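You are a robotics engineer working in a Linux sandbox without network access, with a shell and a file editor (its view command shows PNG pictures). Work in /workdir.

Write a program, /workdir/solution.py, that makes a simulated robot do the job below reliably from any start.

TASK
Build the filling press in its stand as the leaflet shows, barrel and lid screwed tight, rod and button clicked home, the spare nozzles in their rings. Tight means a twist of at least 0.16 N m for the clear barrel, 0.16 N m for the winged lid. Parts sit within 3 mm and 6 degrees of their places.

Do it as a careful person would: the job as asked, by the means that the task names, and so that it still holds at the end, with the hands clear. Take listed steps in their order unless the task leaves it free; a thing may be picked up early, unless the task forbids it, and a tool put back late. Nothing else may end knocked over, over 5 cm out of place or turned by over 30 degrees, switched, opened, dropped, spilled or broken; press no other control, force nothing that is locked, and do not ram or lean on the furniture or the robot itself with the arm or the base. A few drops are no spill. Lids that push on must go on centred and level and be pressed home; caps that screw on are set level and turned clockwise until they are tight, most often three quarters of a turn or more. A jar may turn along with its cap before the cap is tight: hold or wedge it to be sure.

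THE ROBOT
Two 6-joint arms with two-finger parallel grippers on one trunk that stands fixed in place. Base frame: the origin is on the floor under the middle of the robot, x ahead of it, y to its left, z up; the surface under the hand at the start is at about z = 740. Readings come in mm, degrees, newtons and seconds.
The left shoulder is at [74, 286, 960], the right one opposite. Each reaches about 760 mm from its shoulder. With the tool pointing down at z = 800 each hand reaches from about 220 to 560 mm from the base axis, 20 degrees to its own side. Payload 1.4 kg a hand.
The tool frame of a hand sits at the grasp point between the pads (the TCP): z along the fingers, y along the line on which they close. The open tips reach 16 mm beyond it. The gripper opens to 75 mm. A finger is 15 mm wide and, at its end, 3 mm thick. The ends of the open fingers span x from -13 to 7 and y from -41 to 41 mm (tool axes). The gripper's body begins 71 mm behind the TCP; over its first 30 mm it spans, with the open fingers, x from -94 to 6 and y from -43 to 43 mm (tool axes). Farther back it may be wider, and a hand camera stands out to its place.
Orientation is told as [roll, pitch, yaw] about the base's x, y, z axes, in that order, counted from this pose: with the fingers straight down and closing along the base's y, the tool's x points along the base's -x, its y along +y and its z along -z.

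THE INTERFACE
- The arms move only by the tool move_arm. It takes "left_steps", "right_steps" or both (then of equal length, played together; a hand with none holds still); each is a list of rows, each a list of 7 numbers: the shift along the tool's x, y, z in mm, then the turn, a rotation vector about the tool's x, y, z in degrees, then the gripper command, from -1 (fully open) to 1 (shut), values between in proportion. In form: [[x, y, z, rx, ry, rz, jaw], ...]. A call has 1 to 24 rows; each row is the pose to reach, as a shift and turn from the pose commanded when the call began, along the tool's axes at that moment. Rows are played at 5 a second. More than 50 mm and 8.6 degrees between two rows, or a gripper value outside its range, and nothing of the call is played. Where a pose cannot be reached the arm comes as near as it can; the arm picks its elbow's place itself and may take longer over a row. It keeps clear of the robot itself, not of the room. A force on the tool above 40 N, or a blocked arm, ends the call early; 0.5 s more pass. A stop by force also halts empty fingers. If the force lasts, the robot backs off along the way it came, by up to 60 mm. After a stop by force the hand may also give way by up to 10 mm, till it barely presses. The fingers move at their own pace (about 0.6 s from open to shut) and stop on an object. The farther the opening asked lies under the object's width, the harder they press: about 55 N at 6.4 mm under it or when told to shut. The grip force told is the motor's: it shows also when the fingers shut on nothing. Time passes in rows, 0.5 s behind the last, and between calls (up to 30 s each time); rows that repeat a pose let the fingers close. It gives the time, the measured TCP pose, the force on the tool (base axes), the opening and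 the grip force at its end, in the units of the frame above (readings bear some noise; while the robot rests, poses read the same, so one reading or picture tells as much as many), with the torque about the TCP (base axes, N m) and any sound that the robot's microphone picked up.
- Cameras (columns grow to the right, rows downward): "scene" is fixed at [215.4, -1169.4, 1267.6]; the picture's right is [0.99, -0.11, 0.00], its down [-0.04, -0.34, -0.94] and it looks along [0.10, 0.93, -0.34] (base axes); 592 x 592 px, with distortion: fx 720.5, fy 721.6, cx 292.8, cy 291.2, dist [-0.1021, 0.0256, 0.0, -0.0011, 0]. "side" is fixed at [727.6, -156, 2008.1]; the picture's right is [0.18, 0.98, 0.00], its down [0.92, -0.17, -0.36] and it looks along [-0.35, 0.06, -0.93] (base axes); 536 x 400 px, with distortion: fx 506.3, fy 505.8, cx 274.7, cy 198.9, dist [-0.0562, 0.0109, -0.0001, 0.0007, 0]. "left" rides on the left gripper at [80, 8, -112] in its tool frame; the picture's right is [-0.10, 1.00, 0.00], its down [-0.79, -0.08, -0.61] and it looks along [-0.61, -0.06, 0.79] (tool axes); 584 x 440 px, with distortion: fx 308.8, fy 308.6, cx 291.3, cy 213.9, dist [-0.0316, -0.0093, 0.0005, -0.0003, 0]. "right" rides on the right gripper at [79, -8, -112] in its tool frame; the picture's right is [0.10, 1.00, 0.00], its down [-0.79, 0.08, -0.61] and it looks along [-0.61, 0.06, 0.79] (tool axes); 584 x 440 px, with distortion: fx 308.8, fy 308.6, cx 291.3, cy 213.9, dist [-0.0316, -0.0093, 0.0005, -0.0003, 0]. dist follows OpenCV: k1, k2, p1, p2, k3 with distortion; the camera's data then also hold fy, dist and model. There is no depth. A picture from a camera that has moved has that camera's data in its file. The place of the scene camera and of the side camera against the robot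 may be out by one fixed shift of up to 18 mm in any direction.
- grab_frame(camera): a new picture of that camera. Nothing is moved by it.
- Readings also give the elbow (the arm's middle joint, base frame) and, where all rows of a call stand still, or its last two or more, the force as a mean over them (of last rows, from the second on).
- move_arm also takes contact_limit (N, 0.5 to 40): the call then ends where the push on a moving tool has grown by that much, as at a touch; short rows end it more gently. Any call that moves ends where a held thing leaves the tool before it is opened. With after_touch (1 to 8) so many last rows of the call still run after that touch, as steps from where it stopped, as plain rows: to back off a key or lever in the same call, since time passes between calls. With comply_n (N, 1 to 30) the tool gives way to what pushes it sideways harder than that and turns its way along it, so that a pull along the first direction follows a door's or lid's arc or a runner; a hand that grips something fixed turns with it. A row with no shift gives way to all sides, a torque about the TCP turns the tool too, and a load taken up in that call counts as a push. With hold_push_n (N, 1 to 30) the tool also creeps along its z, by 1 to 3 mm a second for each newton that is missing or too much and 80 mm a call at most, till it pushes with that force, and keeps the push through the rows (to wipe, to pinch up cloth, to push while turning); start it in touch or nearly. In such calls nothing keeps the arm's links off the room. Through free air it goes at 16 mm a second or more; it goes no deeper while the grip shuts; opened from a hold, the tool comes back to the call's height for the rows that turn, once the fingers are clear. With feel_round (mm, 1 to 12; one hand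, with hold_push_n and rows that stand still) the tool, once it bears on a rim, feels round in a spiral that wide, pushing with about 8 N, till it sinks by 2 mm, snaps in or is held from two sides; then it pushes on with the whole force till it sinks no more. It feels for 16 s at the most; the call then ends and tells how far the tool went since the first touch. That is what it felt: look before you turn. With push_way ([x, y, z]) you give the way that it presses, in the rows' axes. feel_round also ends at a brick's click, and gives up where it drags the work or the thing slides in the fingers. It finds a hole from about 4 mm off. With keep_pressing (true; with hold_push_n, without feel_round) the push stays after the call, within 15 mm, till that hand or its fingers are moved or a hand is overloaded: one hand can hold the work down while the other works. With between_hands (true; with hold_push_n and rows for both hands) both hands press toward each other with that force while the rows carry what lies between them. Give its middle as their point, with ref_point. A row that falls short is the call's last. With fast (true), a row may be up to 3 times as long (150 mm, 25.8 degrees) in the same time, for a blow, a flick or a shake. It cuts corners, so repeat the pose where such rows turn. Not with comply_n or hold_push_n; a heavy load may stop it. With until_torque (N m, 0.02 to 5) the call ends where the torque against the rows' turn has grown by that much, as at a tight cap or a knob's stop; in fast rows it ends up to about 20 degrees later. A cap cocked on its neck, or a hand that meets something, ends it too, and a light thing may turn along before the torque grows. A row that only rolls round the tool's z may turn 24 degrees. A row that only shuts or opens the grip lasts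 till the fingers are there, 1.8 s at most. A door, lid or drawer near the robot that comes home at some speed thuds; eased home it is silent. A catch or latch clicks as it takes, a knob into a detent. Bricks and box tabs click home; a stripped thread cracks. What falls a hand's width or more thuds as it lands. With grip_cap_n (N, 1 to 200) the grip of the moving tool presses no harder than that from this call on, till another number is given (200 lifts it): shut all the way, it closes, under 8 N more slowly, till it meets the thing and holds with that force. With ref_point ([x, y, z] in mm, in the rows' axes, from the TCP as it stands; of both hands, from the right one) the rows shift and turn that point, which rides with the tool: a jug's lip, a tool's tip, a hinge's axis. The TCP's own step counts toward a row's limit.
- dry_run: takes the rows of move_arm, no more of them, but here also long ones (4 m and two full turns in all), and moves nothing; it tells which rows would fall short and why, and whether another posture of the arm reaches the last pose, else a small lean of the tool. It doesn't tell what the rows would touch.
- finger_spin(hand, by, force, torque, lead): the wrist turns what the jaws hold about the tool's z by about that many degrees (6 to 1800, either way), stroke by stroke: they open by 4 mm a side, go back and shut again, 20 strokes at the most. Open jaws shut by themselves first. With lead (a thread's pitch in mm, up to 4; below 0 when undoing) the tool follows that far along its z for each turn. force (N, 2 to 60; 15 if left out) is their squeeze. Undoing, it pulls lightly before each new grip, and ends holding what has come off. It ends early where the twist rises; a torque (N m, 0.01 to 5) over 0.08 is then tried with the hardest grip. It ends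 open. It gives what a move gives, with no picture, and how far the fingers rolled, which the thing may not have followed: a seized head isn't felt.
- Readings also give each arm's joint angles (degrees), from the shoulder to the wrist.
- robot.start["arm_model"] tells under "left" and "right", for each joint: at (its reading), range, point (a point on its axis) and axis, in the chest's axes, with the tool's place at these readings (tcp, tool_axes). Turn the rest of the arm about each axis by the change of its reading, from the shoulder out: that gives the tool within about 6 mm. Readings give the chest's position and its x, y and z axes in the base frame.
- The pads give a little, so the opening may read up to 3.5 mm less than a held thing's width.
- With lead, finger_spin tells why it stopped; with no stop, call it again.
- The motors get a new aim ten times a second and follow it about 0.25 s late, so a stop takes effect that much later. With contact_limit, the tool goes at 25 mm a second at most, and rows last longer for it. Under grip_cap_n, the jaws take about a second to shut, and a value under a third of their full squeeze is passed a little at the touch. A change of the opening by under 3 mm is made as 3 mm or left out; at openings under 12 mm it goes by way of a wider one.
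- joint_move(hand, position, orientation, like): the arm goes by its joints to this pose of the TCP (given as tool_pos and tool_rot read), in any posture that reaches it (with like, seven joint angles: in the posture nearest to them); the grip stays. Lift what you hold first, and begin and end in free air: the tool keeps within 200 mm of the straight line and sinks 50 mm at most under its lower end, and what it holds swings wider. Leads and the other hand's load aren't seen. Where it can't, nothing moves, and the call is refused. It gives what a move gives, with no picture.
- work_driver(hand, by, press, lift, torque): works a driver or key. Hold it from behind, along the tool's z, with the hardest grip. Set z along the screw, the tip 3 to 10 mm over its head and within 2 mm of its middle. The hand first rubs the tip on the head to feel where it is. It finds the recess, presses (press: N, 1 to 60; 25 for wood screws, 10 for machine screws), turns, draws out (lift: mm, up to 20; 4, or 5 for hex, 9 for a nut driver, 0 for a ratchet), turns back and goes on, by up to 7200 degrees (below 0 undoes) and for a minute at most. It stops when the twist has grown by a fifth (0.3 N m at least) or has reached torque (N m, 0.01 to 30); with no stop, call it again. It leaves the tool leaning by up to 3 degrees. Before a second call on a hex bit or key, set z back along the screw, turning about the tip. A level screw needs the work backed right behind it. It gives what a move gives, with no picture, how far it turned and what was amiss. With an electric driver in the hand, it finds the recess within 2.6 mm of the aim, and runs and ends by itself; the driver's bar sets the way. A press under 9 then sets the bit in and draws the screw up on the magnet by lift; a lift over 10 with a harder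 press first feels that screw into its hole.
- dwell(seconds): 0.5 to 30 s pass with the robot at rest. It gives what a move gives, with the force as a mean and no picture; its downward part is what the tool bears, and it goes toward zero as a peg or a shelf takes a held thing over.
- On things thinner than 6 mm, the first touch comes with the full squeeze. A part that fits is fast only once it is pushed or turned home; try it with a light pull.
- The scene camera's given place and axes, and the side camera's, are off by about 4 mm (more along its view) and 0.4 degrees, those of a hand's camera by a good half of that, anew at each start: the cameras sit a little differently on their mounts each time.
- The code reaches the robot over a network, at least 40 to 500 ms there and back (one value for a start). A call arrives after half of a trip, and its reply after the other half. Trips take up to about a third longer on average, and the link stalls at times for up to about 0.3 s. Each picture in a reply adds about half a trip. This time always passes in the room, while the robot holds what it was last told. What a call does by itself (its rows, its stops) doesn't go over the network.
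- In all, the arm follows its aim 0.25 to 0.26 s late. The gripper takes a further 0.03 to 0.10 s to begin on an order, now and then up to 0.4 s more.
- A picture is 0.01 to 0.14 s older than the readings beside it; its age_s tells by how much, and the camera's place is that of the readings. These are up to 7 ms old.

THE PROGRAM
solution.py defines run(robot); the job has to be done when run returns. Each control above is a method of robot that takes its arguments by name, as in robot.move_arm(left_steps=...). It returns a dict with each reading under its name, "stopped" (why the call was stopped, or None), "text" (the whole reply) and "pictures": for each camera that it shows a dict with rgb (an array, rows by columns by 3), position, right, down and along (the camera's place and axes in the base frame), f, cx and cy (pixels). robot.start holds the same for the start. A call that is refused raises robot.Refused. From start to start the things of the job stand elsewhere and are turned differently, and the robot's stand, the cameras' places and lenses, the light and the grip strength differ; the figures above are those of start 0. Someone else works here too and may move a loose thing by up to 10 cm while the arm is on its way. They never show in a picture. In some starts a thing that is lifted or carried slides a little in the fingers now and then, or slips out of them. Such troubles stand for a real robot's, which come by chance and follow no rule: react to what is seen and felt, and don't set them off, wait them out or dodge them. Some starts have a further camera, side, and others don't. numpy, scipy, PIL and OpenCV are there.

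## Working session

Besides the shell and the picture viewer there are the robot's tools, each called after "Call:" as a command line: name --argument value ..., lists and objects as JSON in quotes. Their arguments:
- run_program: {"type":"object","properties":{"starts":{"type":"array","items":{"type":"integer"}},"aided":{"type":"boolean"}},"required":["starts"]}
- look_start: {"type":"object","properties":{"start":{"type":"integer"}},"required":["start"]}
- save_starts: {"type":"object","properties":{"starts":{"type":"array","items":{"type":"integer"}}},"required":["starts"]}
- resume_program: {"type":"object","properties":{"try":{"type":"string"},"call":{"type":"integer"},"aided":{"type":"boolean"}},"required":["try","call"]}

Start 0 reads:
time_s: 0.0
left_tool_pos: [269.3, 42.6, 1005.6]
left_tool_rot: [-0.1, 0.1, -0.2]
left_ft_force: [0.3, 0.3, 0.4]
left_torque: [-0.01, 0.01, -0.02]
left_grip_width: 75.0
left_grip_force: 0.0
left_joint angles: [45.4, 20.4, 0.0, 74.6, 85.0, 89.9, 45.2]
left_elbow: [139.0, 220.2, 1206.9]
right_tool_pos: [346.4, -191.9, 968.8]
right_tool_rot: [-0.3, -0.1, -0.1]
right_ft_force: [0.0, 0.5, 0.3]
right_torque: [-0.01, 0.01, -0.01]
right_grip_width: 75.0
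right_grip_force: 0.0
right_joint angles: [18.2, 16.7, 0.0, 88.0, 75.4, 90.3, 18.4]
right_elbow: [151.0, -269.9, 1213.1]
chest position: [0.1, 0.1, 960.1]
chest axes: [[1.0, -0.0002, 0.0], [0.0002, 1.0, 0.0], [0.0, 0.0, 1.0]]
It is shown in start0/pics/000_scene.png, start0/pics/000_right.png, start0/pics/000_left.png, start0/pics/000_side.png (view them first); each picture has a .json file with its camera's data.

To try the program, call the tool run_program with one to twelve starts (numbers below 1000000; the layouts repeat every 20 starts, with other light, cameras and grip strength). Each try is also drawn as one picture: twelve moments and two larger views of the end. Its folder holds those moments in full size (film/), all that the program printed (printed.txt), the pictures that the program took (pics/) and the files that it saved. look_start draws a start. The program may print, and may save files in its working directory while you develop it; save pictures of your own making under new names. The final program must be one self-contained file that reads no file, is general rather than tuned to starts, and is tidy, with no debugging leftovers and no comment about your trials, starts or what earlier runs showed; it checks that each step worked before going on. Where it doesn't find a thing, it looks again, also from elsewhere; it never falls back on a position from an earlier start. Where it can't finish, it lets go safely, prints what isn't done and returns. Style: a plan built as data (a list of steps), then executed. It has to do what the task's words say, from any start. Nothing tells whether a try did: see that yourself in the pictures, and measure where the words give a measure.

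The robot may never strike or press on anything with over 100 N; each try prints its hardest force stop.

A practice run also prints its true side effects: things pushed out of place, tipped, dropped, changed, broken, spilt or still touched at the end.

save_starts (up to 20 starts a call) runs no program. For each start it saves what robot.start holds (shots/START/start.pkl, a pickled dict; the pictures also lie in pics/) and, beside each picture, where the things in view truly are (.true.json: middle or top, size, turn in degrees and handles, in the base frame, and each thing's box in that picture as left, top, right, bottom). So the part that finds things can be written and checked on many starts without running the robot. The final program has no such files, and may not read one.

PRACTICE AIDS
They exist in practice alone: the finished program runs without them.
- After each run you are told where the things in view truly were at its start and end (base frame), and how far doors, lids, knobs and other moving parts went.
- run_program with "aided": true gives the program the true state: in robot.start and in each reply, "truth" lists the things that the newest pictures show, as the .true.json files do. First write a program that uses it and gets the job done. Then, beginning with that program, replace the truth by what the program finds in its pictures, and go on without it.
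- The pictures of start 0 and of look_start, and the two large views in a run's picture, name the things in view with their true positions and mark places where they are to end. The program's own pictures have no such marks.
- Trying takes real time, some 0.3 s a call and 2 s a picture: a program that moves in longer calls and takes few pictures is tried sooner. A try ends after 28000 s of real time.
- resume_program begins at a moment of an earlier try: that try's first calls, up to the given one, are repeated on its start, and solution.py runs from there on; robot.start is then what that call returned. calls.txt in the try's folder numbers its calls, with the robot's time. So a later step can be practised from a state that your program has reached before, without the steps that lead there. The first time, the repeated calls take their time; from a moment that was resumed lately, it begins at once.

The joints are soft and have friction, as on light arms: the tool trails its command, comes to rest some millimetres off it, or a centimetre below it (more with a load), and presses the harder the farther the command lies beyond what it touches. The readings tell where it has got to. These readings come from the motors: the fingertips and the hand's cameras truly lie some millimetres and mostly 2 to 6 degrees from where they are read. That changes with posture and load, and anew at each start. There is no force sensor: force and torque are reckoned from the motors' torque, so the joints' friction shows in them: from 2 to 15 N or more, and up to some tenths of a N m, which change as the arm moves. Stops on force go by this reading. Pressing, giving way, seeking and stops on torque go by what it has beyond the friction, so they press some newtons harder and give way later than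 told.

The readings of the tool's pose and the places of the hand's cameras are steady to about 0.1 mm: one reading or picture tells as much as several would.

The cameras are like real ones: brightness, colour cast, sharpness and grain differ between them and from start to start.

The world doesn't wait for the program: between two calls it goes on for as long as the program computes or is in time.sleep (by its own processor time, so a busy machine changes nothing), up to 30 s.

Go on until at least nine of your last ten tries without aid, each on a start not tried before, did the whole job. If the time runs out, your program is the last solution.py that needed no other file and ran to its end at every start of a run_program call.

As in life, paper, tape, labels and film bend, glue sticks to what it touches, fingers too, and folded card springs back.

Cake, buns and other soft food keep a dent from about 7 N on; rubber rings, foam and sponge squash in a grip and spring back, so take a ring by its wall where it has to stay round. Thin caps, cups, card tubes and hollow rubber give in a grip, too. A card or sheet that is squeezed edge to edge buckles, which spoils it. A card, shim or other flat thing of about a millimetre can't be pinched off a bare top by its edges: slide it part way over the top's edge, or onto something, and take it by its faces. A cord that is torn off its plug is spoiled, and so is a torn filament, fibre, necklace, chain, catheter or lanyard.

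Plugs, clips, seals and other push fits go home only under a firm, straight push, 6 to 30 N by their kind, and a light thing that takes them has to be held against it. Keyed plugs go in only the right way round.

```bash
cd /workdir; ls -laR . | head -50; cat start0/pics/*.json; nproc; free -g; python3 -c "import numpy, scipy, cv2, PIL; print(numpy.__version__, scipy.__version__, cv2.__version__, PIL.__version__)"; python3 --version; pip list 2>/dev/null
```

```text
.:
total 16
drwxr-xr-x  4 agent agent 4096 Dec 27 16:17 .
drwxr-xr-x 22 root  root  4096 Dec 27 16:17 ..
drwxr-xr-x  2 agent agent 4096 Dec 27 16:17 pics
drwxr-xr-x  3 agent agent 4096 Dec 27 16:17 start0

./pics:
total 8
drwxr-xr-x 2 agent agent 4096 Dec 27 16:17 .
drwxr-xr-x 4 agent agent 4096 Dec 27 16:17 ..

./start0:
total 12
drwxr-xr-x 3 agent agent 4096 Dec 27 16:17 .
drwxr-xr-x 4 agent agent 4096 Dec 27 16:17 ..
drwxr-xr-x 2 agent agent 4096 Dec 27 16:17 pics

./start0/pics:
total 1600
drwxr-xr-x 2 agent agent   4096 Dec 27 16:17 .
drwxr-xr-x 3 agent agent   4096 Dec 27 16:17 ..
-rw-r--r-- 1 agent agent    275 Jan  1  1970 000_left.json
-rw-r--r-- 1 agent agent 405185 Jan  1  1970 000_left.png
-rw-r--r-- 1 agent agent    275 Jan  1  1970 000_right.json
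-rw-r--r-- 1 agent agent 334466 Jan  1  1970 000_right.png
-rw-r--r-- 1 agent agent    273 Jan  1  1970 000_scene.json
-rw-r--r-- 1 agent agent 505222 Jan  1  1970 000_scene.png
-rw-r--r-- 1 agent agent    273 Jan  1  1970 000_side.json
-rw-r--r-- 1 agent agent 362800 Jan  1  1970 000_side.png
{"position": [190.0, 50.3, 1118.4], "right": [0.1007, 0.9949, -0.001], "down": [0.7874, -0.0791, 0.6114], "along": [0.6081, -0.0624, -0.7914], "f": 308.8, "cx": 291.3, "cy": 213.9, "fy": 308.6, "dist": [-0.0316, -0.0093, 0.0005, -0.0003, 0], "model": "radial", "age_s": 0.04}{"position": [266.6, -199.3, 1080.5], "right": [-0.0955, 0.9954, -0.0041], "down": [0.7862, 0.078, 0.6131], "along": [0.6106, 0.0554, -0.79], "f": 308.8, "cx": 291.3, "cy": 213.9, "fy": 308.6, "dist": [-0.0316, -0.0093, 0.0005, -0.0003, 0], "model": "radial", "age_s": 0.048}{"position": [215.4, -1169.4, 1267.6], "right": [0.994, -0.1098, 0.0], "down": [-0.0375, -0.3396, -0.9398], "along": [0.1032, 0.9341, -0.3416], "f": 720.5, "cx": 292.8, "cy": 291.2, "fy": 721.6, "dist": [-0.1021, 0.0256, 0.0, -0.0011, 0], "model": "radial", "age_s": 0.083}{"position": [727.6, -156.0, 2008.1], "right": [0.177, 0.9842, 0.0], "down": [0.9198, -0.1655, -0.3557], "along": [-0.3501, 0.063, -0.9346], "f": 506.3, "cx": 274.7, "cy": 198.9, "fy": 505.8, "dist": [-0.0562, 0.0109, -0.0001, 0.0007, 0], "model": "radial", "age_s": 0.083}2
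               total        used        free      shared  buff/cache   available
Mem:               3           0           3           0           0           3
Swap:              0           0           0
2.3.5 1.16.1 4.12.0 12.3.0
Python 3.13.15
```

View /workdir/start0/pics/000_scene.png

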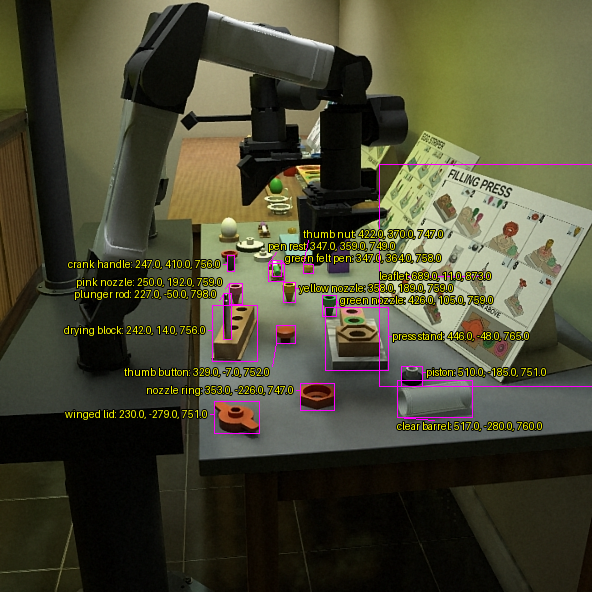

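View /workdir/start0/pics/000_right.png

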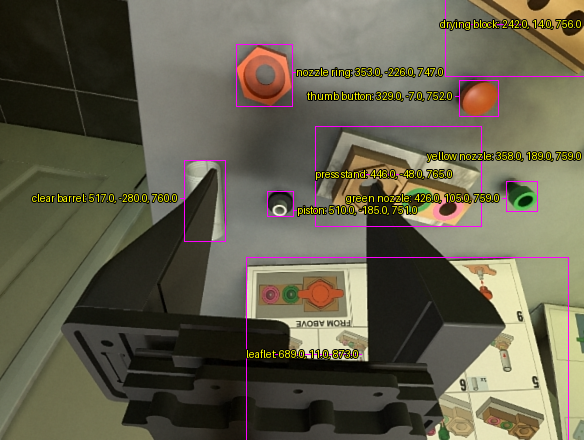

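View /workdir/start0/pics/000_left.png

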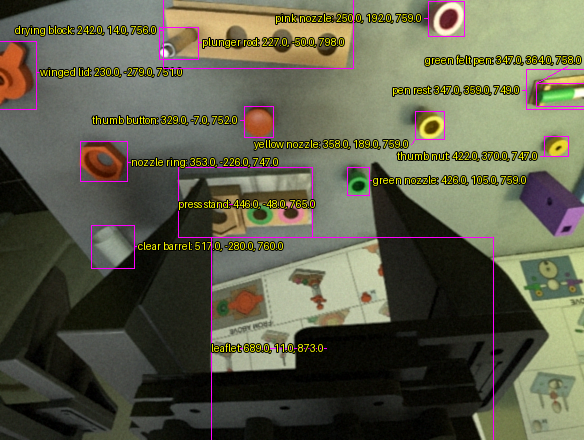

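View /workdir/start0/pics/000_side.png

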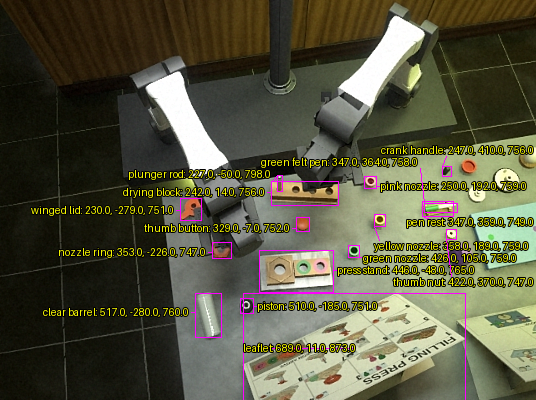

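Call:
save_starts --starts '[0,1,2,3,4,5,6,7,8,9,10,11,12,13,14,15,16,17,18,19]'

```text
shots/0: start.pkl, pics/000_scene.true.json, pics/000_right.true.json, pics/000_left.true.json, pics/000_side.true.json
shots/1: start.pkl, pics/000_scene.true.json, pics/000_right.true.json, pics/000_left.true.json, pics/000_side.true.json
shots/2: start.pkl, pics/000_scene.true.json, pics/000_right.true.json, pics/000_left.true.json, pics/000_side.true.json
shots/3: start.pkl, pics/000_scene.true.json, pics/000_right.true.json, pics/000_left.true.json, pics/000_side.true.json
shots/4: start.pkl, pics/000_scene.true.json, pics/000_right.true.json, pics/000_left.true.json, pics/000_side.true.json
shots/5: start.pkl, pics/000_scene.true.json, pics/000_right.true.json, pics/000_left.true.json, pics/000_side.true.json
shots/6: start.pkl, pics/000_scene.true.json, pics/000_right.true.json, pics/000_left.true.json, pics/000_side.true.json
shots/7: start.pkl, pics/000_scene.true.json, pics/000_right.true.json, pics/000_left.true.json, pics/000_side.true.json
shots/8: start.pkl, pics/000_scene.true.json, pics/000_right.true.json, pics/000_left.true.json, pics/000_side.true.json
shots/9: start.pkl, pics/000_scene.true.json, pics/000_right.true.json, pics/000_left.true.json, pics/000_side.true.json
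shots/10: start.pkl, pics/000_scene.true.json, pics/000_right.true.json, pics/000_left.true.json, pics/000_side.true.json
shots/11: start.pkl, pics/000_scene.true.json, pics/000_right.true.json, pics/000_left.true.json, pics/000_side.true.json
shots/12: start.pkl, pics/000_scene.true.json, pics/000_right.true.json, pics/000_left.true.json, pics/000_side.true.json
shots/13: start.pkl, pics/000_scene.true.json, pics/000_right.true.json, pics/000_left.true.json, pics/000_side.true.json
shots/14: start.pkl, pics/000_scene.true.json, pics/000_right.true.json, pics/000_left.true.json, pics/000_side.true.json
shots/15: start.pkl, pics/000_scene.true.json, pics/000_right.true.json, pics/000_left.true.json, pics/000_side.true.json
shots/16: start.pkl, pics/000_scene.true.json, pics/000_right.true.json, pics/000_left.true.json, pics/000_side.true.json
shots/17: start.pkl, pics/000_scene.true.json, pics/000_right.true.json, pics/000_left.true.json, pics/000_side.true.json
shots/18: start.pkl, pics/000_scene.true.json, pics/000_right.true.json, pics/000_left.true.json, pics/000_side.true.json
shots/19: start.pkl, pics/000_scene.true.json, pics/000_right.true.json, pics/000_left.true.json, pics/000_side.true.json
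```

```bash
cd /workdir; ls shots/0/pics; cat shots/0/pics/000_scene.true.json; python3 -c "
import pickle,pprint
s=pickle.load(open('shots/0/start.pkl','rb'))
for k,v in s.items():
    if k=='pictures':
        for c,p in v.items(): print(c,{a:(b if a!='rgb' else b.shape) for a,b in p.items()})
    else: print(k,':',v)
"
```

```text
000_left.json
000_left.png
000_left.true.json
000_right.json
000_right.png
000_right.true.json
000_scene.json
000_scene.png
000_scene.true.json
000_side.json
000_side.png
000_side.true.json
{"time_s": 0.0, "things": [{"name": "press stand", "centre": [446.0, -48.0, 765.0], "size": [180.0, 90.0, 50.0], "yaw": 84.0, "tilt": 0, "foot_top_z": [740.0, 790.0], "box": [325, 307, 388, 370]}, {"name": "nozzle ring", "centre": [353.0, -226.0, 747.0], "size": [50.0, 58.0, 15.0], "yaw": -128.0, "tilt": 0, "foot_top_z": [740.0, 755.0], "box": [300, 383, 334, 410]}, {"name": "pink nozzle", "centre": [250.0, 192.0, 759.0], "size": [27.0, 27.0, 38.0], "yaw": -4.0, "tilt": 0, "foot_top_z": [740.0, 778.0], "box": [229, 283, 242, 304]}, {"name": "yellow nozzle", "centre": [358.0, 189.0, 759.0], "size": [27.0, 27.0, 38.0], "yaw": 24.0, "tilt": 0, "foot_top_z": [740.0, 778.0], "box": [283, 282, 295, 302]}, {"name": "green nozzle", "centre": [426.0, 105.0, 759.0], "size": [27.0, 27.0, 38.0], "yaw": -93.0, "tilt": 0, "foot_top_z": [740.0, 778.0], "box": [322, 295, 336, 316]}, {"name": "piston", "centre": [510.0, -185.0, 751.0], "size": [34.0, 34.0, 23.0], "yaw": -85.0, "tilt": 0, "foot_top_z": [740.0, 763.0], "box": [401, 366, 422, 386]}, {"name": "clear barrel", "centre": [517.0, -280.0, 760.0], "size": [41.0, 41.0, 100.0], "yaw": -174.0, "tilt": 90, "foot_top_z": [740.0, 781.0], "box": [397, 380, 472, 417]}, {"name": "plunger rod", "centre": [227.0, -50.0, 798.0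], "size": [12.0, 12.0, 108.0], "yaw": -103.0, "tilt": 0, "foot_top_z": [744.0, 852.0], "box": [223, 293, 231, 339]}, {"name": "winged lid", "centre": [230.0, -279.0, 751.0], "size": [92.0, 49.0, 23.0], "yaw": 124.0, "tilt": 0, "foot_top_z": [740.0, 763.0], "box": [214, 401, 259, 433]}, {"name": "thumb button", "centre": [329.0, -7.0, 752.0], "size": [34.0, 34.0, 25.0], "yaw": 128.0, "tilt": 0, "foot_top_z": [740.0, 765.0], "box": [276, 325, 295, 343]}, {"name": "drying block", "centre": [242.0, 14.0, 756.0], "size": [176.0, 50.0, 32.0], "yaw": -103.0, "tilt": 0, "foot_top_z": [740.0, 772.0], "box": [212, 305, 257, 361]}, {"name": "green felt pen", "centre": [347.0, 364.0, 758.0], "size": [90.0, 14.0, 14.0], "yaw": -90.0, "tilt": 0, "foot_top_z": [751.0, 765.0], "box": [272, 260, 281, 276]}, {"name": "leaflet", "centre": [689.0, 11.0, 873.0], "size": [420.0, 193.0, 265.0], "yaw": -76.0, "tilt": 0, "foot_top_z": [740.0, 1005.0], "box": [379, 164, 598, 386]}, {"name": "pen rest", "centre": [347.0, 359.0, 749.0], "size": [80.0, 28.0, 18.0], "yaw": -90.0, "tilt": 0, "foot_top_z": [740.0, 758.0], "box": [268, 263, 284, 281]}, {"name": "thumb nut", "centre": [422.0, 370.0, 747.0], "size": [24.0, 24.0, 15.0], "yaw": -90.0, "tilt": 0, "foot_top_z": [740.0, 755.0], "box": [303, 264, 313, 273]}, {"name": "crank handle", "centre": [247.0, 410.0, 756.0], "size": [16.0, 16.0, 33.0], "yaw": -90.0, "tilt": 0, "foot_top_z": [740.0, 773.0], "box": [227, 255, 234, 271]}]}stopped : None
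text : time_s: 0.0
left_tool_pos: [269.3, 42.6, 1005.6]
left_tool_rot: [-0.1, 0.1, -0.2]
left_ft_force: [0.3, 0.3, 0.4]
left_torque: [-0.01, 0.01, -0.02]
left_grip_width: 75.0
left_grip_force: 0.0
left_joint angles: [45.4, 20.4, 0.0, 74.6, 85.0, 89.9, 45.2]
left_elbow: [139.0, 220.2, 1206.9]
right_tool_pos: [346.4, -191.9, 968.8]
right_tool_rot: [-0.3, -0.1, -0.1]
right_ft_force: [0.0, 0.5, 0.3]
right_torque: [-0.01, 0.01, -0.01]
right_grip_width: 75.0
right_grip_force: 0.0
right_joint angles: [18.2, 16.7, 0.0, 88.0, 75.4, 90.3, 18.4]
right_elbow: [151.0, -269.9, 1213.1]
chest position: [0.1, 0.1, 960.1]
chest axes: [[1.0, -0.0002, 0.0], [0.0002, 1.0, 0.0], [0.0, 0.0, 1.0]]
time_s : 0.0
left_tool_pos : [269.3, 42.6, 1005.6]
left_tool_rot : [-0.1, 0.1, -0.2]
left_ft_force : [0.3, 0.3, 0.4]
left_torque : [-0.01, 0.01, -0.02]
left_grip_width : 75.0
left_grip_force : 0.0
left_joint angles : [45.4, 20.4, 0.0, 74.6, 85.0, 89.9, 45.2]
left_elbow : [139.0, 220.2, 1206.9]
right_tool_pos : [346.4, -191.9, 968.8]
right_tool_rot : [-0.3, -0.1, -0.1]
right_ft_force : [0.0, 0.5, 0.3]
right_torque : [-0.01, 0.01, -0.01]
right_grip_width : 75.0
right_grip_force : 0.0
right_joint angles : [18.2, 16.7, 0.0, 88.0, 75.4, 90.3, 18.4]
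right_elbow : [151.0, -269.9, 1213.1]
chest position : [0.1, 0.1, 960.1]
chest axes : [[1.0, -0.0002, 0.0], [0.0002, 1.0, 0.0], [0.0, 0.0, 1.0]]
scene {'position': array([  215.4, -1169.4,  1267.6]), 'right': array([ 0.994 , -0.1098,  0.    ]), 'down': array([-0.0375, -0.3396, -0.9398]), 'along': array([ 0.1032,  0.9341, -0.3416]), 'f': 720.5, 'cx': 292.8, 'cy': 291.2, 'fy': 721.6, 'dist': array([-0.1021,  0.0256,  0.    , -0.0011,  0.    ]), 'model': 'radial', 'age_s': 0.083, 'rgb': (592, 592, 3)}
right {'position': array([ 266.6, -199.3, 1080.5]), 'right': array([-0.0955,  0.9954, -0.0041]), 'down': array([0.7862, 0.078 , 0.6131]), 'along': array([ 0.6106,  0.0554, -0.79  ]), 'f': 308.8, 'cx': 291.3, 'cy': 213.9, 'fy': 308.6, 'dist': array([-0.0316, -0.0093,  0.0005, -0.0003,  0.    ]), 'model': 'radial', 'age_s': 0.048, 'rgb': (440, 584, 3)}
left {'position': array([ 190. ,   50.3, 1118.4]), 'right': array([ 0.1007,  0.9949, -0.001 ]), 'down': array([ 0.7874, -0.0791,  0.6114]), 'along': array([ 0.6081, -0.0624, -0.7914]), 'f': 308.8, 'cx': 291.3, 'cy': 213.9, 'fy': 308.6, 'dist': array([-0.0316, -0.0093,  0.0005, -0.0003,  0.    ]), 'model': 'radial', 'age_s': 0.04, 'rgb': (440, 584, 3)}
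side {'position': array([ 727.6, -156. , 2008.1]), 'right': array([0.177 , 0.9842, 0.    ]), 'down': array([ 0.9198, -0.1655, -0.3557]), 'along': array([-0.3501,  0.063 , -0.9346]), 'f': 506.3, 'cx': 274.7, 'cy': 198.9, 'fy': 505.8, 'dist': array([-0.0562,  0.0109, -0.0001,  0.0007,  0.    ]), 'model': 'radial', 'age_s': 0.083, 'rgb': (400, 536, 3)}
arm_model : {'left': {'at': [45.42, 20.39, 0.0, 74.62, 85.0, 89.88, 45.23], 'range': [[-148.0, 173.0], [-88.0, 118.0], [0.0, 0.0], [2.0, 175.0], [-88.0, 88.0], [2.0, 178.0], [-118.0, 118.0]], 'point': [[60.0, 300.0, -40.9], [74.0, 285.7, 0.0], [74.0, 285.7, 0.0], [138.6, 220.2, 247.5], [313.5, 42.7, 285.9], [341.3, 14.5, 211.9], [313.5, 42.6, 176.6]], 'axis': [[0.0, 0.0, -1.0], [0.7123, 0.7019, 0.0], [0.0, 0.0, 0.0], [0.7123, 0.7019, 0.0], [0.7123, 0.7019, 0.0], [0.7019, -0.7123, -0.0001], [0.0016, 0.0014, 1.0]], 'slides': [False, False, False, False, False, False, False], 'tcp': [269.3, 42.6, 45.6], 'tool_axes': [[-1.0, 0.0033, 0.0016], [0.0033, 1.0, -0.0014], [-0.0016, -0.0014, -1.0]]}, 'right': {'at': [18.25, 16.65, 0.0, 87.98, 75.39, 90.26, 18.36], 'range': [[-148.0, 173.0], [-88.0, 118.0], [0.0, 0.0], [2.0, 175.0], [-88.0, 88.0], [2.0, 178.0], [-118.0, 118.0]], 'point': [[60.0, -300.0, -40.9], [79.0, -293.7, 0.0], [79.0, -293.7, 0.0], [150.8, -270.0, 252.9], [390.4, -191.1, 249.1], [427.9, -178.7, 175.1], [390.4, -191.3, 139.8]], 'axis': [[0.0, 0.0, 1.0], [-0.3131, 0.9497, 0.0], [0.0, 0.0, 0.0], [-0.3131, 0.9497, 0.0], [-0.3131, 0.9497, 0.0], [-0.9497, -0.3131, 0.0003], [0.0012, -0.0044, -1.0]], 'slides': [False, False, False, False, False, False, False], 'tcp': [346.5, -191.7, 8.8], 'tool_axes': [[-1.0, 0.0019, -0.0012], [0.002, 1.0, -0.0044], [0.0012, -0.0044, -1.0]]}}
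```

```bash
cd /workdir; mkdir -p v; cat > montage.py <<'E'
import sys, cv2, numpy as np
def montage(ims, cols, scale=1.0):
    ims=[cv2.resize(i,None,fx=scale,fy=scale,interpolation=cv2.INTER_CUBIC if scale>1 else cv2.INTER_AREA) if scale!=1 else i for i in ims]
    h=max(i.shape[0] for i in ims); w=max(i.shape[1] for i in ims)
    rows=(len(ims)+cols-1)//cols
    o=np.zeros((rows*h,cols*w,3),np.uint8)
    for k,i in enumerate(ims):
        o[(k//cols)*h:(k//cols)*h+i.shape[0],(k%cols)*w:(k%cols)*w+i.shape[1]]=i
    return o
if __name__=='__main__':
    out=sys.argv[1]; cols=int(sys.argv[2]); sc=float(sys.argv[3])
    ims=[]
    for f in sys.argv[4:]:
        i=cv2.imread(f); cv2.putText(i,f[-28:],(4,14),0,0.45,(0,255,255),1); ims.append(i)
    cv2.imwrite(out,montage(ims,cols,sc))
E
python3 montage.py v/a.png 3 1 shots/{0,1,2,3,4,5}/pics/000_scene.png
python3 - <<'E'
import json,glob,pickle
for s in range(20):
    d={}
    for f in glob.glob(f'/workdir/shots/{s}/pics/*.true.json'):
        for t in json.load(open(f))['things']: d[t['name']]=t
    st=pickle.load(open(f'/workdir/shots/{s}/start.pkl','rb'))
    print('==',s, list(st['pictures']), st['left_tool_pos'], st['right_tool_pos'], st['pictures']['scene']['position'], st['pictures']['scene']['rgb'].shape, st['pictures']['left']['rgb'].shape, st['chest position'])
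    for n,t in d.items(): print('   ',n,t['centre'],t['size'],t['yaw'],t['tilt'],t['foot_top_z'])
    if s>3: break
E
```

```text
== 0 ['scene', 'right', 'left', 'side'] [269.3, 42.6, 1005.6] [346.4, -191.9, 968.8] [  215.4 -1169.4  1267.6] (592, 592, 3) (440, 584, 3) [0.1, 0.1, 960.1]
    press stand [446.0, -48.0, 765.0] [180.0, 90.0, 50.0] 84.0 0 [740.0, 790.0]
    nozzle ring [353.0, -226.0, 747.0] [50.0, 58.0, 15.0] -128.0 0 [740.0, 755.0]
    pink nozzle [250.0, 192.0, 759.0] [27.0, 27.0, 38.0] -4.0 0 [740.0, 778.0]
    yellow nozzle [358.0, 189.0, 759.0] [27.0, 27.0, 38.0] 24.0 0 [740.0, 778.0]
    green nozzle [426.0, 105.0, 759.0] [27.0, 27.0, 38.0] -93.0 0 [740.0, 778.0]
    piston [510.0, -185.0, 751.0] [34.0, 34.0, 23.0] -85.0 0 [740.0, 763.0]
    clear barrel [517.0, -280.0, 760.0] [41.0, 41.0, 100.0] -174.0 90 [740.0, 781.0]
    plunger rod [227.0, -50.0, 798.0] [12.0, 12.0, 108.0] -103.0 0 [744.0, 852.0]
    winged lid [230.0, -279.0, 751.0] [92.0, 49.0, 23.0] 124.0 0 [740.0, 763.0]
    thumb button [329.0, -7.0, 752.0] [34.0, 34.0, 25.0] 128.0 0 [740.0, 765.0]
    drying block [242.0, 14.0, 756.0] [176.0, 50.0, 32.0] -103.0 0 [740.0, 772.0]
    green felt pen [347.0, 364.0, 758.0] [90.0, 14.0, 14.0] -90.0 0 [751.0, 765.0]
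    leaflet [689.0, 11.0, 873.0] [420.0, 193.0, 265.0] -76.0 0 [740.0, 1005.0]
    pen rest [347.0, 359.0, 749.0] [80.0, 28.0, 18.0] -90.0 0 [740.0, 758.0]
    thumb nut [422.0, 370.0, 747.0] [24.0, 24.0, 15.0] -90.0 0 [740.0, 755.0]
    crank handle [247.0, 410.0, 756.0] [16.0, 16.0, 33.0] -90.0 0 [740.0, 773.0]
== 1 ['scene', 'right', 'left', 'side'] [296.8, 151.0, 993.3] [307.3, -128.8, 969.1] [ -96.9 -985.8 1140.2] (592, 592, 3) (440, 584, 3) [-0.1, -0.2, 960.1]
    press stand [489.0, 44.0, 765.0] [180.0, 90.0, 50.0] 75.0 0 [740.0, 790.0]
    nozzle ring [265.0, -79.0, 747.0] [50.0, 58.0, 15.0] -45.0 0 [740.0, 755.0]
    pink nozzle [379.0, 206.0, 759.0] [27.0, 27.0, 38.0] 13.0 0 [740.0, 778.0]
    yellow nozzle [351.0, -82.0, 759.0] [27.0, 27.0, 38.0] 92.0 0 [740.0, 778.0]
    green nozzle [368.0, 17.0, 759.0] [27.0, 27.0, 38.0] -1.0 0 [740.0, 778.0]
    piston [378.0, 103.0, 751.0] [34.0, 34.0, 23.0] -94.0 0 [740.0, 763.0]
    clear barrel [504.0, -146.0, 760.0] [41.0, 41.0, 100.0] -110.0 90 [740.0, 781.0]
    plunger rod [242.0, 30.0, 798.0] [12.0, 12.0, 108.0] -88.0 0 [744.0, 852.0]
    winged lid [364.0, -193.0, 751.0] [92.0, 49.0, 23.0] -114.0 0 [740.0, 763.0]
    thumb button [524.0, 228.0, 752.0] [34.0, 34.0, 25.0] 157.0 0 [740.0, 765.0]
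    drying block [240.0, 96.0, 756.0] [176.0, 50.0, 32.0] -88.0 0 [740.0, 772.0]
    green felt pen [347.0, 414.0, 758.0] [90.0, 14.0, 14.0] -90.0 0 [751.0, 765.0]
    pen rest [347.0, 409.0, 749.0] [80.0, 28.0, 18.0] -90.0 0 [740.0, 758.0]
    thumb nut [422.0, 420.0, 747.0] [24.0, 24.0, 15.0] -90.0 0 [740.0, 755.0]
    purple pen holder [490.0, 415.0, 782.0] [24.0, 48.0, 84.0] -90.0 0 [740.0, 824.0]
    crank handle [247.0, 460.0, 756.0] [16.0, 16.0, 33.0] -90.0 0 [740.0, 773.0]
== 2 ['scene', 'right', 'left', 'side'] [268.5, 48.3, 968.4] [344.6, -192.9, 967.7] [ 218.1  656.  1213.8] (592, 592, 3) (440, 584, 3) [0.1, 0.1, 960.1]
    press stand [477.0, -115.0, 765.0] [180.0, 90.0, 50.0] -90.0 0 [740.0, 790.0]
    nozzle ring [382.0, -239.0, 747.0] [50.0, 58.0, 15.0] 82.0 0 [740.0, 755.0]
    pink nozzle [347.0, 40.0, 759.0] [27.0, 27.0, 38.0] 14.0 0 [740.0, 778.0]
    yellow nozzle [215.0, 86.0, 750.0] [27.0, 27.0, 38.0] 124.0 69 [726.0, 775.0]
    green nozzle [347.0, 175.0, 759.0] [27.0, 27.0, 38.0] -47.0 0 [740.0, 778.0]
    piston [437.0, 70.0, 751.0] [34.0, 34.0, 23.0] -75.0 0 [740.0, 763.0]
    clear barrel [357.0, -118.0, 760.0] [41.0, 41.0, 100.0] 148.0 90 [740.0, 781.0]
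    plunger rod [279.0, -31.0, 798.0] [12.0, 12.0, 108.0] -84.0 0 [744.0, 852.0]
    winged lid [233.0, -320.0, 751.0] [92.0, 49.0, 23.0] -61.0 0 [740.0, 763.0]
    thumb button [577.0, -86.0, 752.0] [34.0, 34.0, 25.0] -132.0 0 [740.0, 765.0]
    drying block [273.0, 35.0, 756.0] [176.0, 50.0, 32.0] -84.0 0 [740.0, 772.0]
    green felt pen [347.0, 314.0, 758.0] [90.0, 14.0, 14.0] -90.0 0 [751.0, 765.0]
    pen rest [347.0, 309.0, 749.0] [80.0, 28.0, 18.0] -90.0 0 [740.0, 758.0]
    crank handle [247.0, 360.0, 756.0] [16.0, 16.0, 33.0] -90.0 0 [740.0, 773.0]
    thumb nut [422.0, 320.0, 747.0] [24.0, 24.0, 15.0] -90.0 0 [740.0, 755.0]
    purple pen holder [490.0, 315.0, 782.0] [24.0, 48.0, 84.0] -90.0 0 [740.0, 824.0]
== 3 ['scene', 'right', 'left', 'side'] [280.0, 435.3, 967.4] [337.5, -204.2, 968.9] [ 125.9 -766.8 1147.6] (592, 592, 3) (440, 584, 3) [0.1, 0.1, 959.9]
    press stand [516.0, 73.0, 765.0] [180.0, 90.0, 50.0] -107.0 0 [740.0, 790.0]
    nozzle ring [451.0, -144.0, 747.0] [50.0, 58.0, 15.0] -158.0 0 [740.0, 755.0]
    pink nozzle [272.0, -19.0, 759.0] [27.0, 27.0, 38.0] -70.0 0 [740.0, 778.0]
    yellow nozzle [347.0, 10.0, 759.0] [27.0, 27.0, 38.0] -174.0 0 [740.0, 778.0]
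    green nozzle [298.0, -84.0, 759.0] [27.0, 27.0, 38.0] -71.0 0 [740.0, 778.0]
    piston [479.0, -266.0, 751.0] [34.0, 34.0, 23.0] -138.0 0 [740.0, 763.0]
    clear barrel [618.0, -199.0, 760.0] [41.0, 41.0, 100.0] -172.0 90 [740.0, 781.0]
    plunger rod [337.0, 81.0, 798.0] [12.0, 12.0, 108.0] -77.0 0 [744.0, 852.0]
    winged lid [312.0, -178.0, 751.0] [92.0, 49.0, 23.0] 71.0 0 [740.0, 763.0]
    thumb button [455.0, 234.0, 752.0] [34.0, 34.0, 25.0] -120.0 0 [740.0, 765.0]
    crank handle [297.0, 460.0, 756.0] [16.0, 16.0, 33.0] -90.0 0 [740.0, 773.0]
    rubber chuck [297.0, 525.0, 750.0] [40.0, 40.0, 20.0] -90.0 0 [740.0, 760.0]
    green felt pen [397.0, 414.0, 758.0] [90.0, 14.0, 14.0] -90.0 0 [751.0, 765.0]
    pen rest [397.0, 409.0, 749.0] [80.0, 28.0, 18.0] -90.0 0 [740.0, 758.0]
    small wheel [377.0, 525.0, 754.0] [44.0, 44.0, 28.0] -90.0 0 [740.0, 768.0]
    thumb nut [472.0, 420.0, 747.0] [24.0, 24.0, 15.0] -90.0 0 [740.0, 755.0]
== 4 ['scene', 'right', 'left', 'side'] [307.6, 134.8, 967.9] [311.6, -118.3, 967.9] [  39.1  783.4 1187.1] (592, 592, 3) (440, 584, 3) [0.0, -0.1, 960.1]
    press stand [667.0, 38.0, 765.0] [180.0, 90.0, 50.0] -95.0 0 [740.0, 790.0]
    nozzle ring [768.0, -90.0, 747.0] [50.0, 58.0, 15.0] 1.0 0 [740.0, 755.0]
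    pink nozzle [521.0, 156.0, 759.0] [27.0, 27.0, 38.0] -27.0 0 [740.0, 778.0]
    yellow nozzle [387.0, 374.0, 759.0] [27.0, 27.0, 38.0] 121.0 0 [740.0, 778.0]
    green nozzle [401.0, -45.0, 759.0] [27.0, 27.0, 38.0] -145.0 0 [740.0, 778.0]
    piston [583.0, 167.0, 751.0] [34.0, 34.0, 23.0] -17.0 0 [740.0, 763.0]
    clear barrel [552.0, -180.0, 760.0] [41.0, 41.0, 100.0] 178.0 90 [740.0, 781.0]
    plunger rod [406.0, 92.0, 798.0] [12.0, 12.0, 108.0] -103.0 0 [744.0, 852.0]
    winged lid [545.0, 68.0, 751.0] [92.0, 49.0, 23.0] 1.0 0 [740.0, 763.0]
    thumb button [429.0, -120.0, 752.0] [34.0, 34.0, 25.0] -150.0 0 [740.0, 765.0]
    drying block [421.0, 156.0, 756.0] [176.0, 50.0, 32.0] -103.0 0 [740.0, 772.0]
    green felt pen [497.0, 464.0, 758.0] [90.0, 14.0, 14.0] -90.0 0 [751.0, 765.0]
    pen rest [497.0, 459.0, 749.0] [80.0, 28.0, 18.0] -90.0 0 [740.0, 758.0]
    crank handle [397.0, 510.0, 756.0] [16.0, 16.0, 33.0] -90.0 0 [740.0, 773.0]
```

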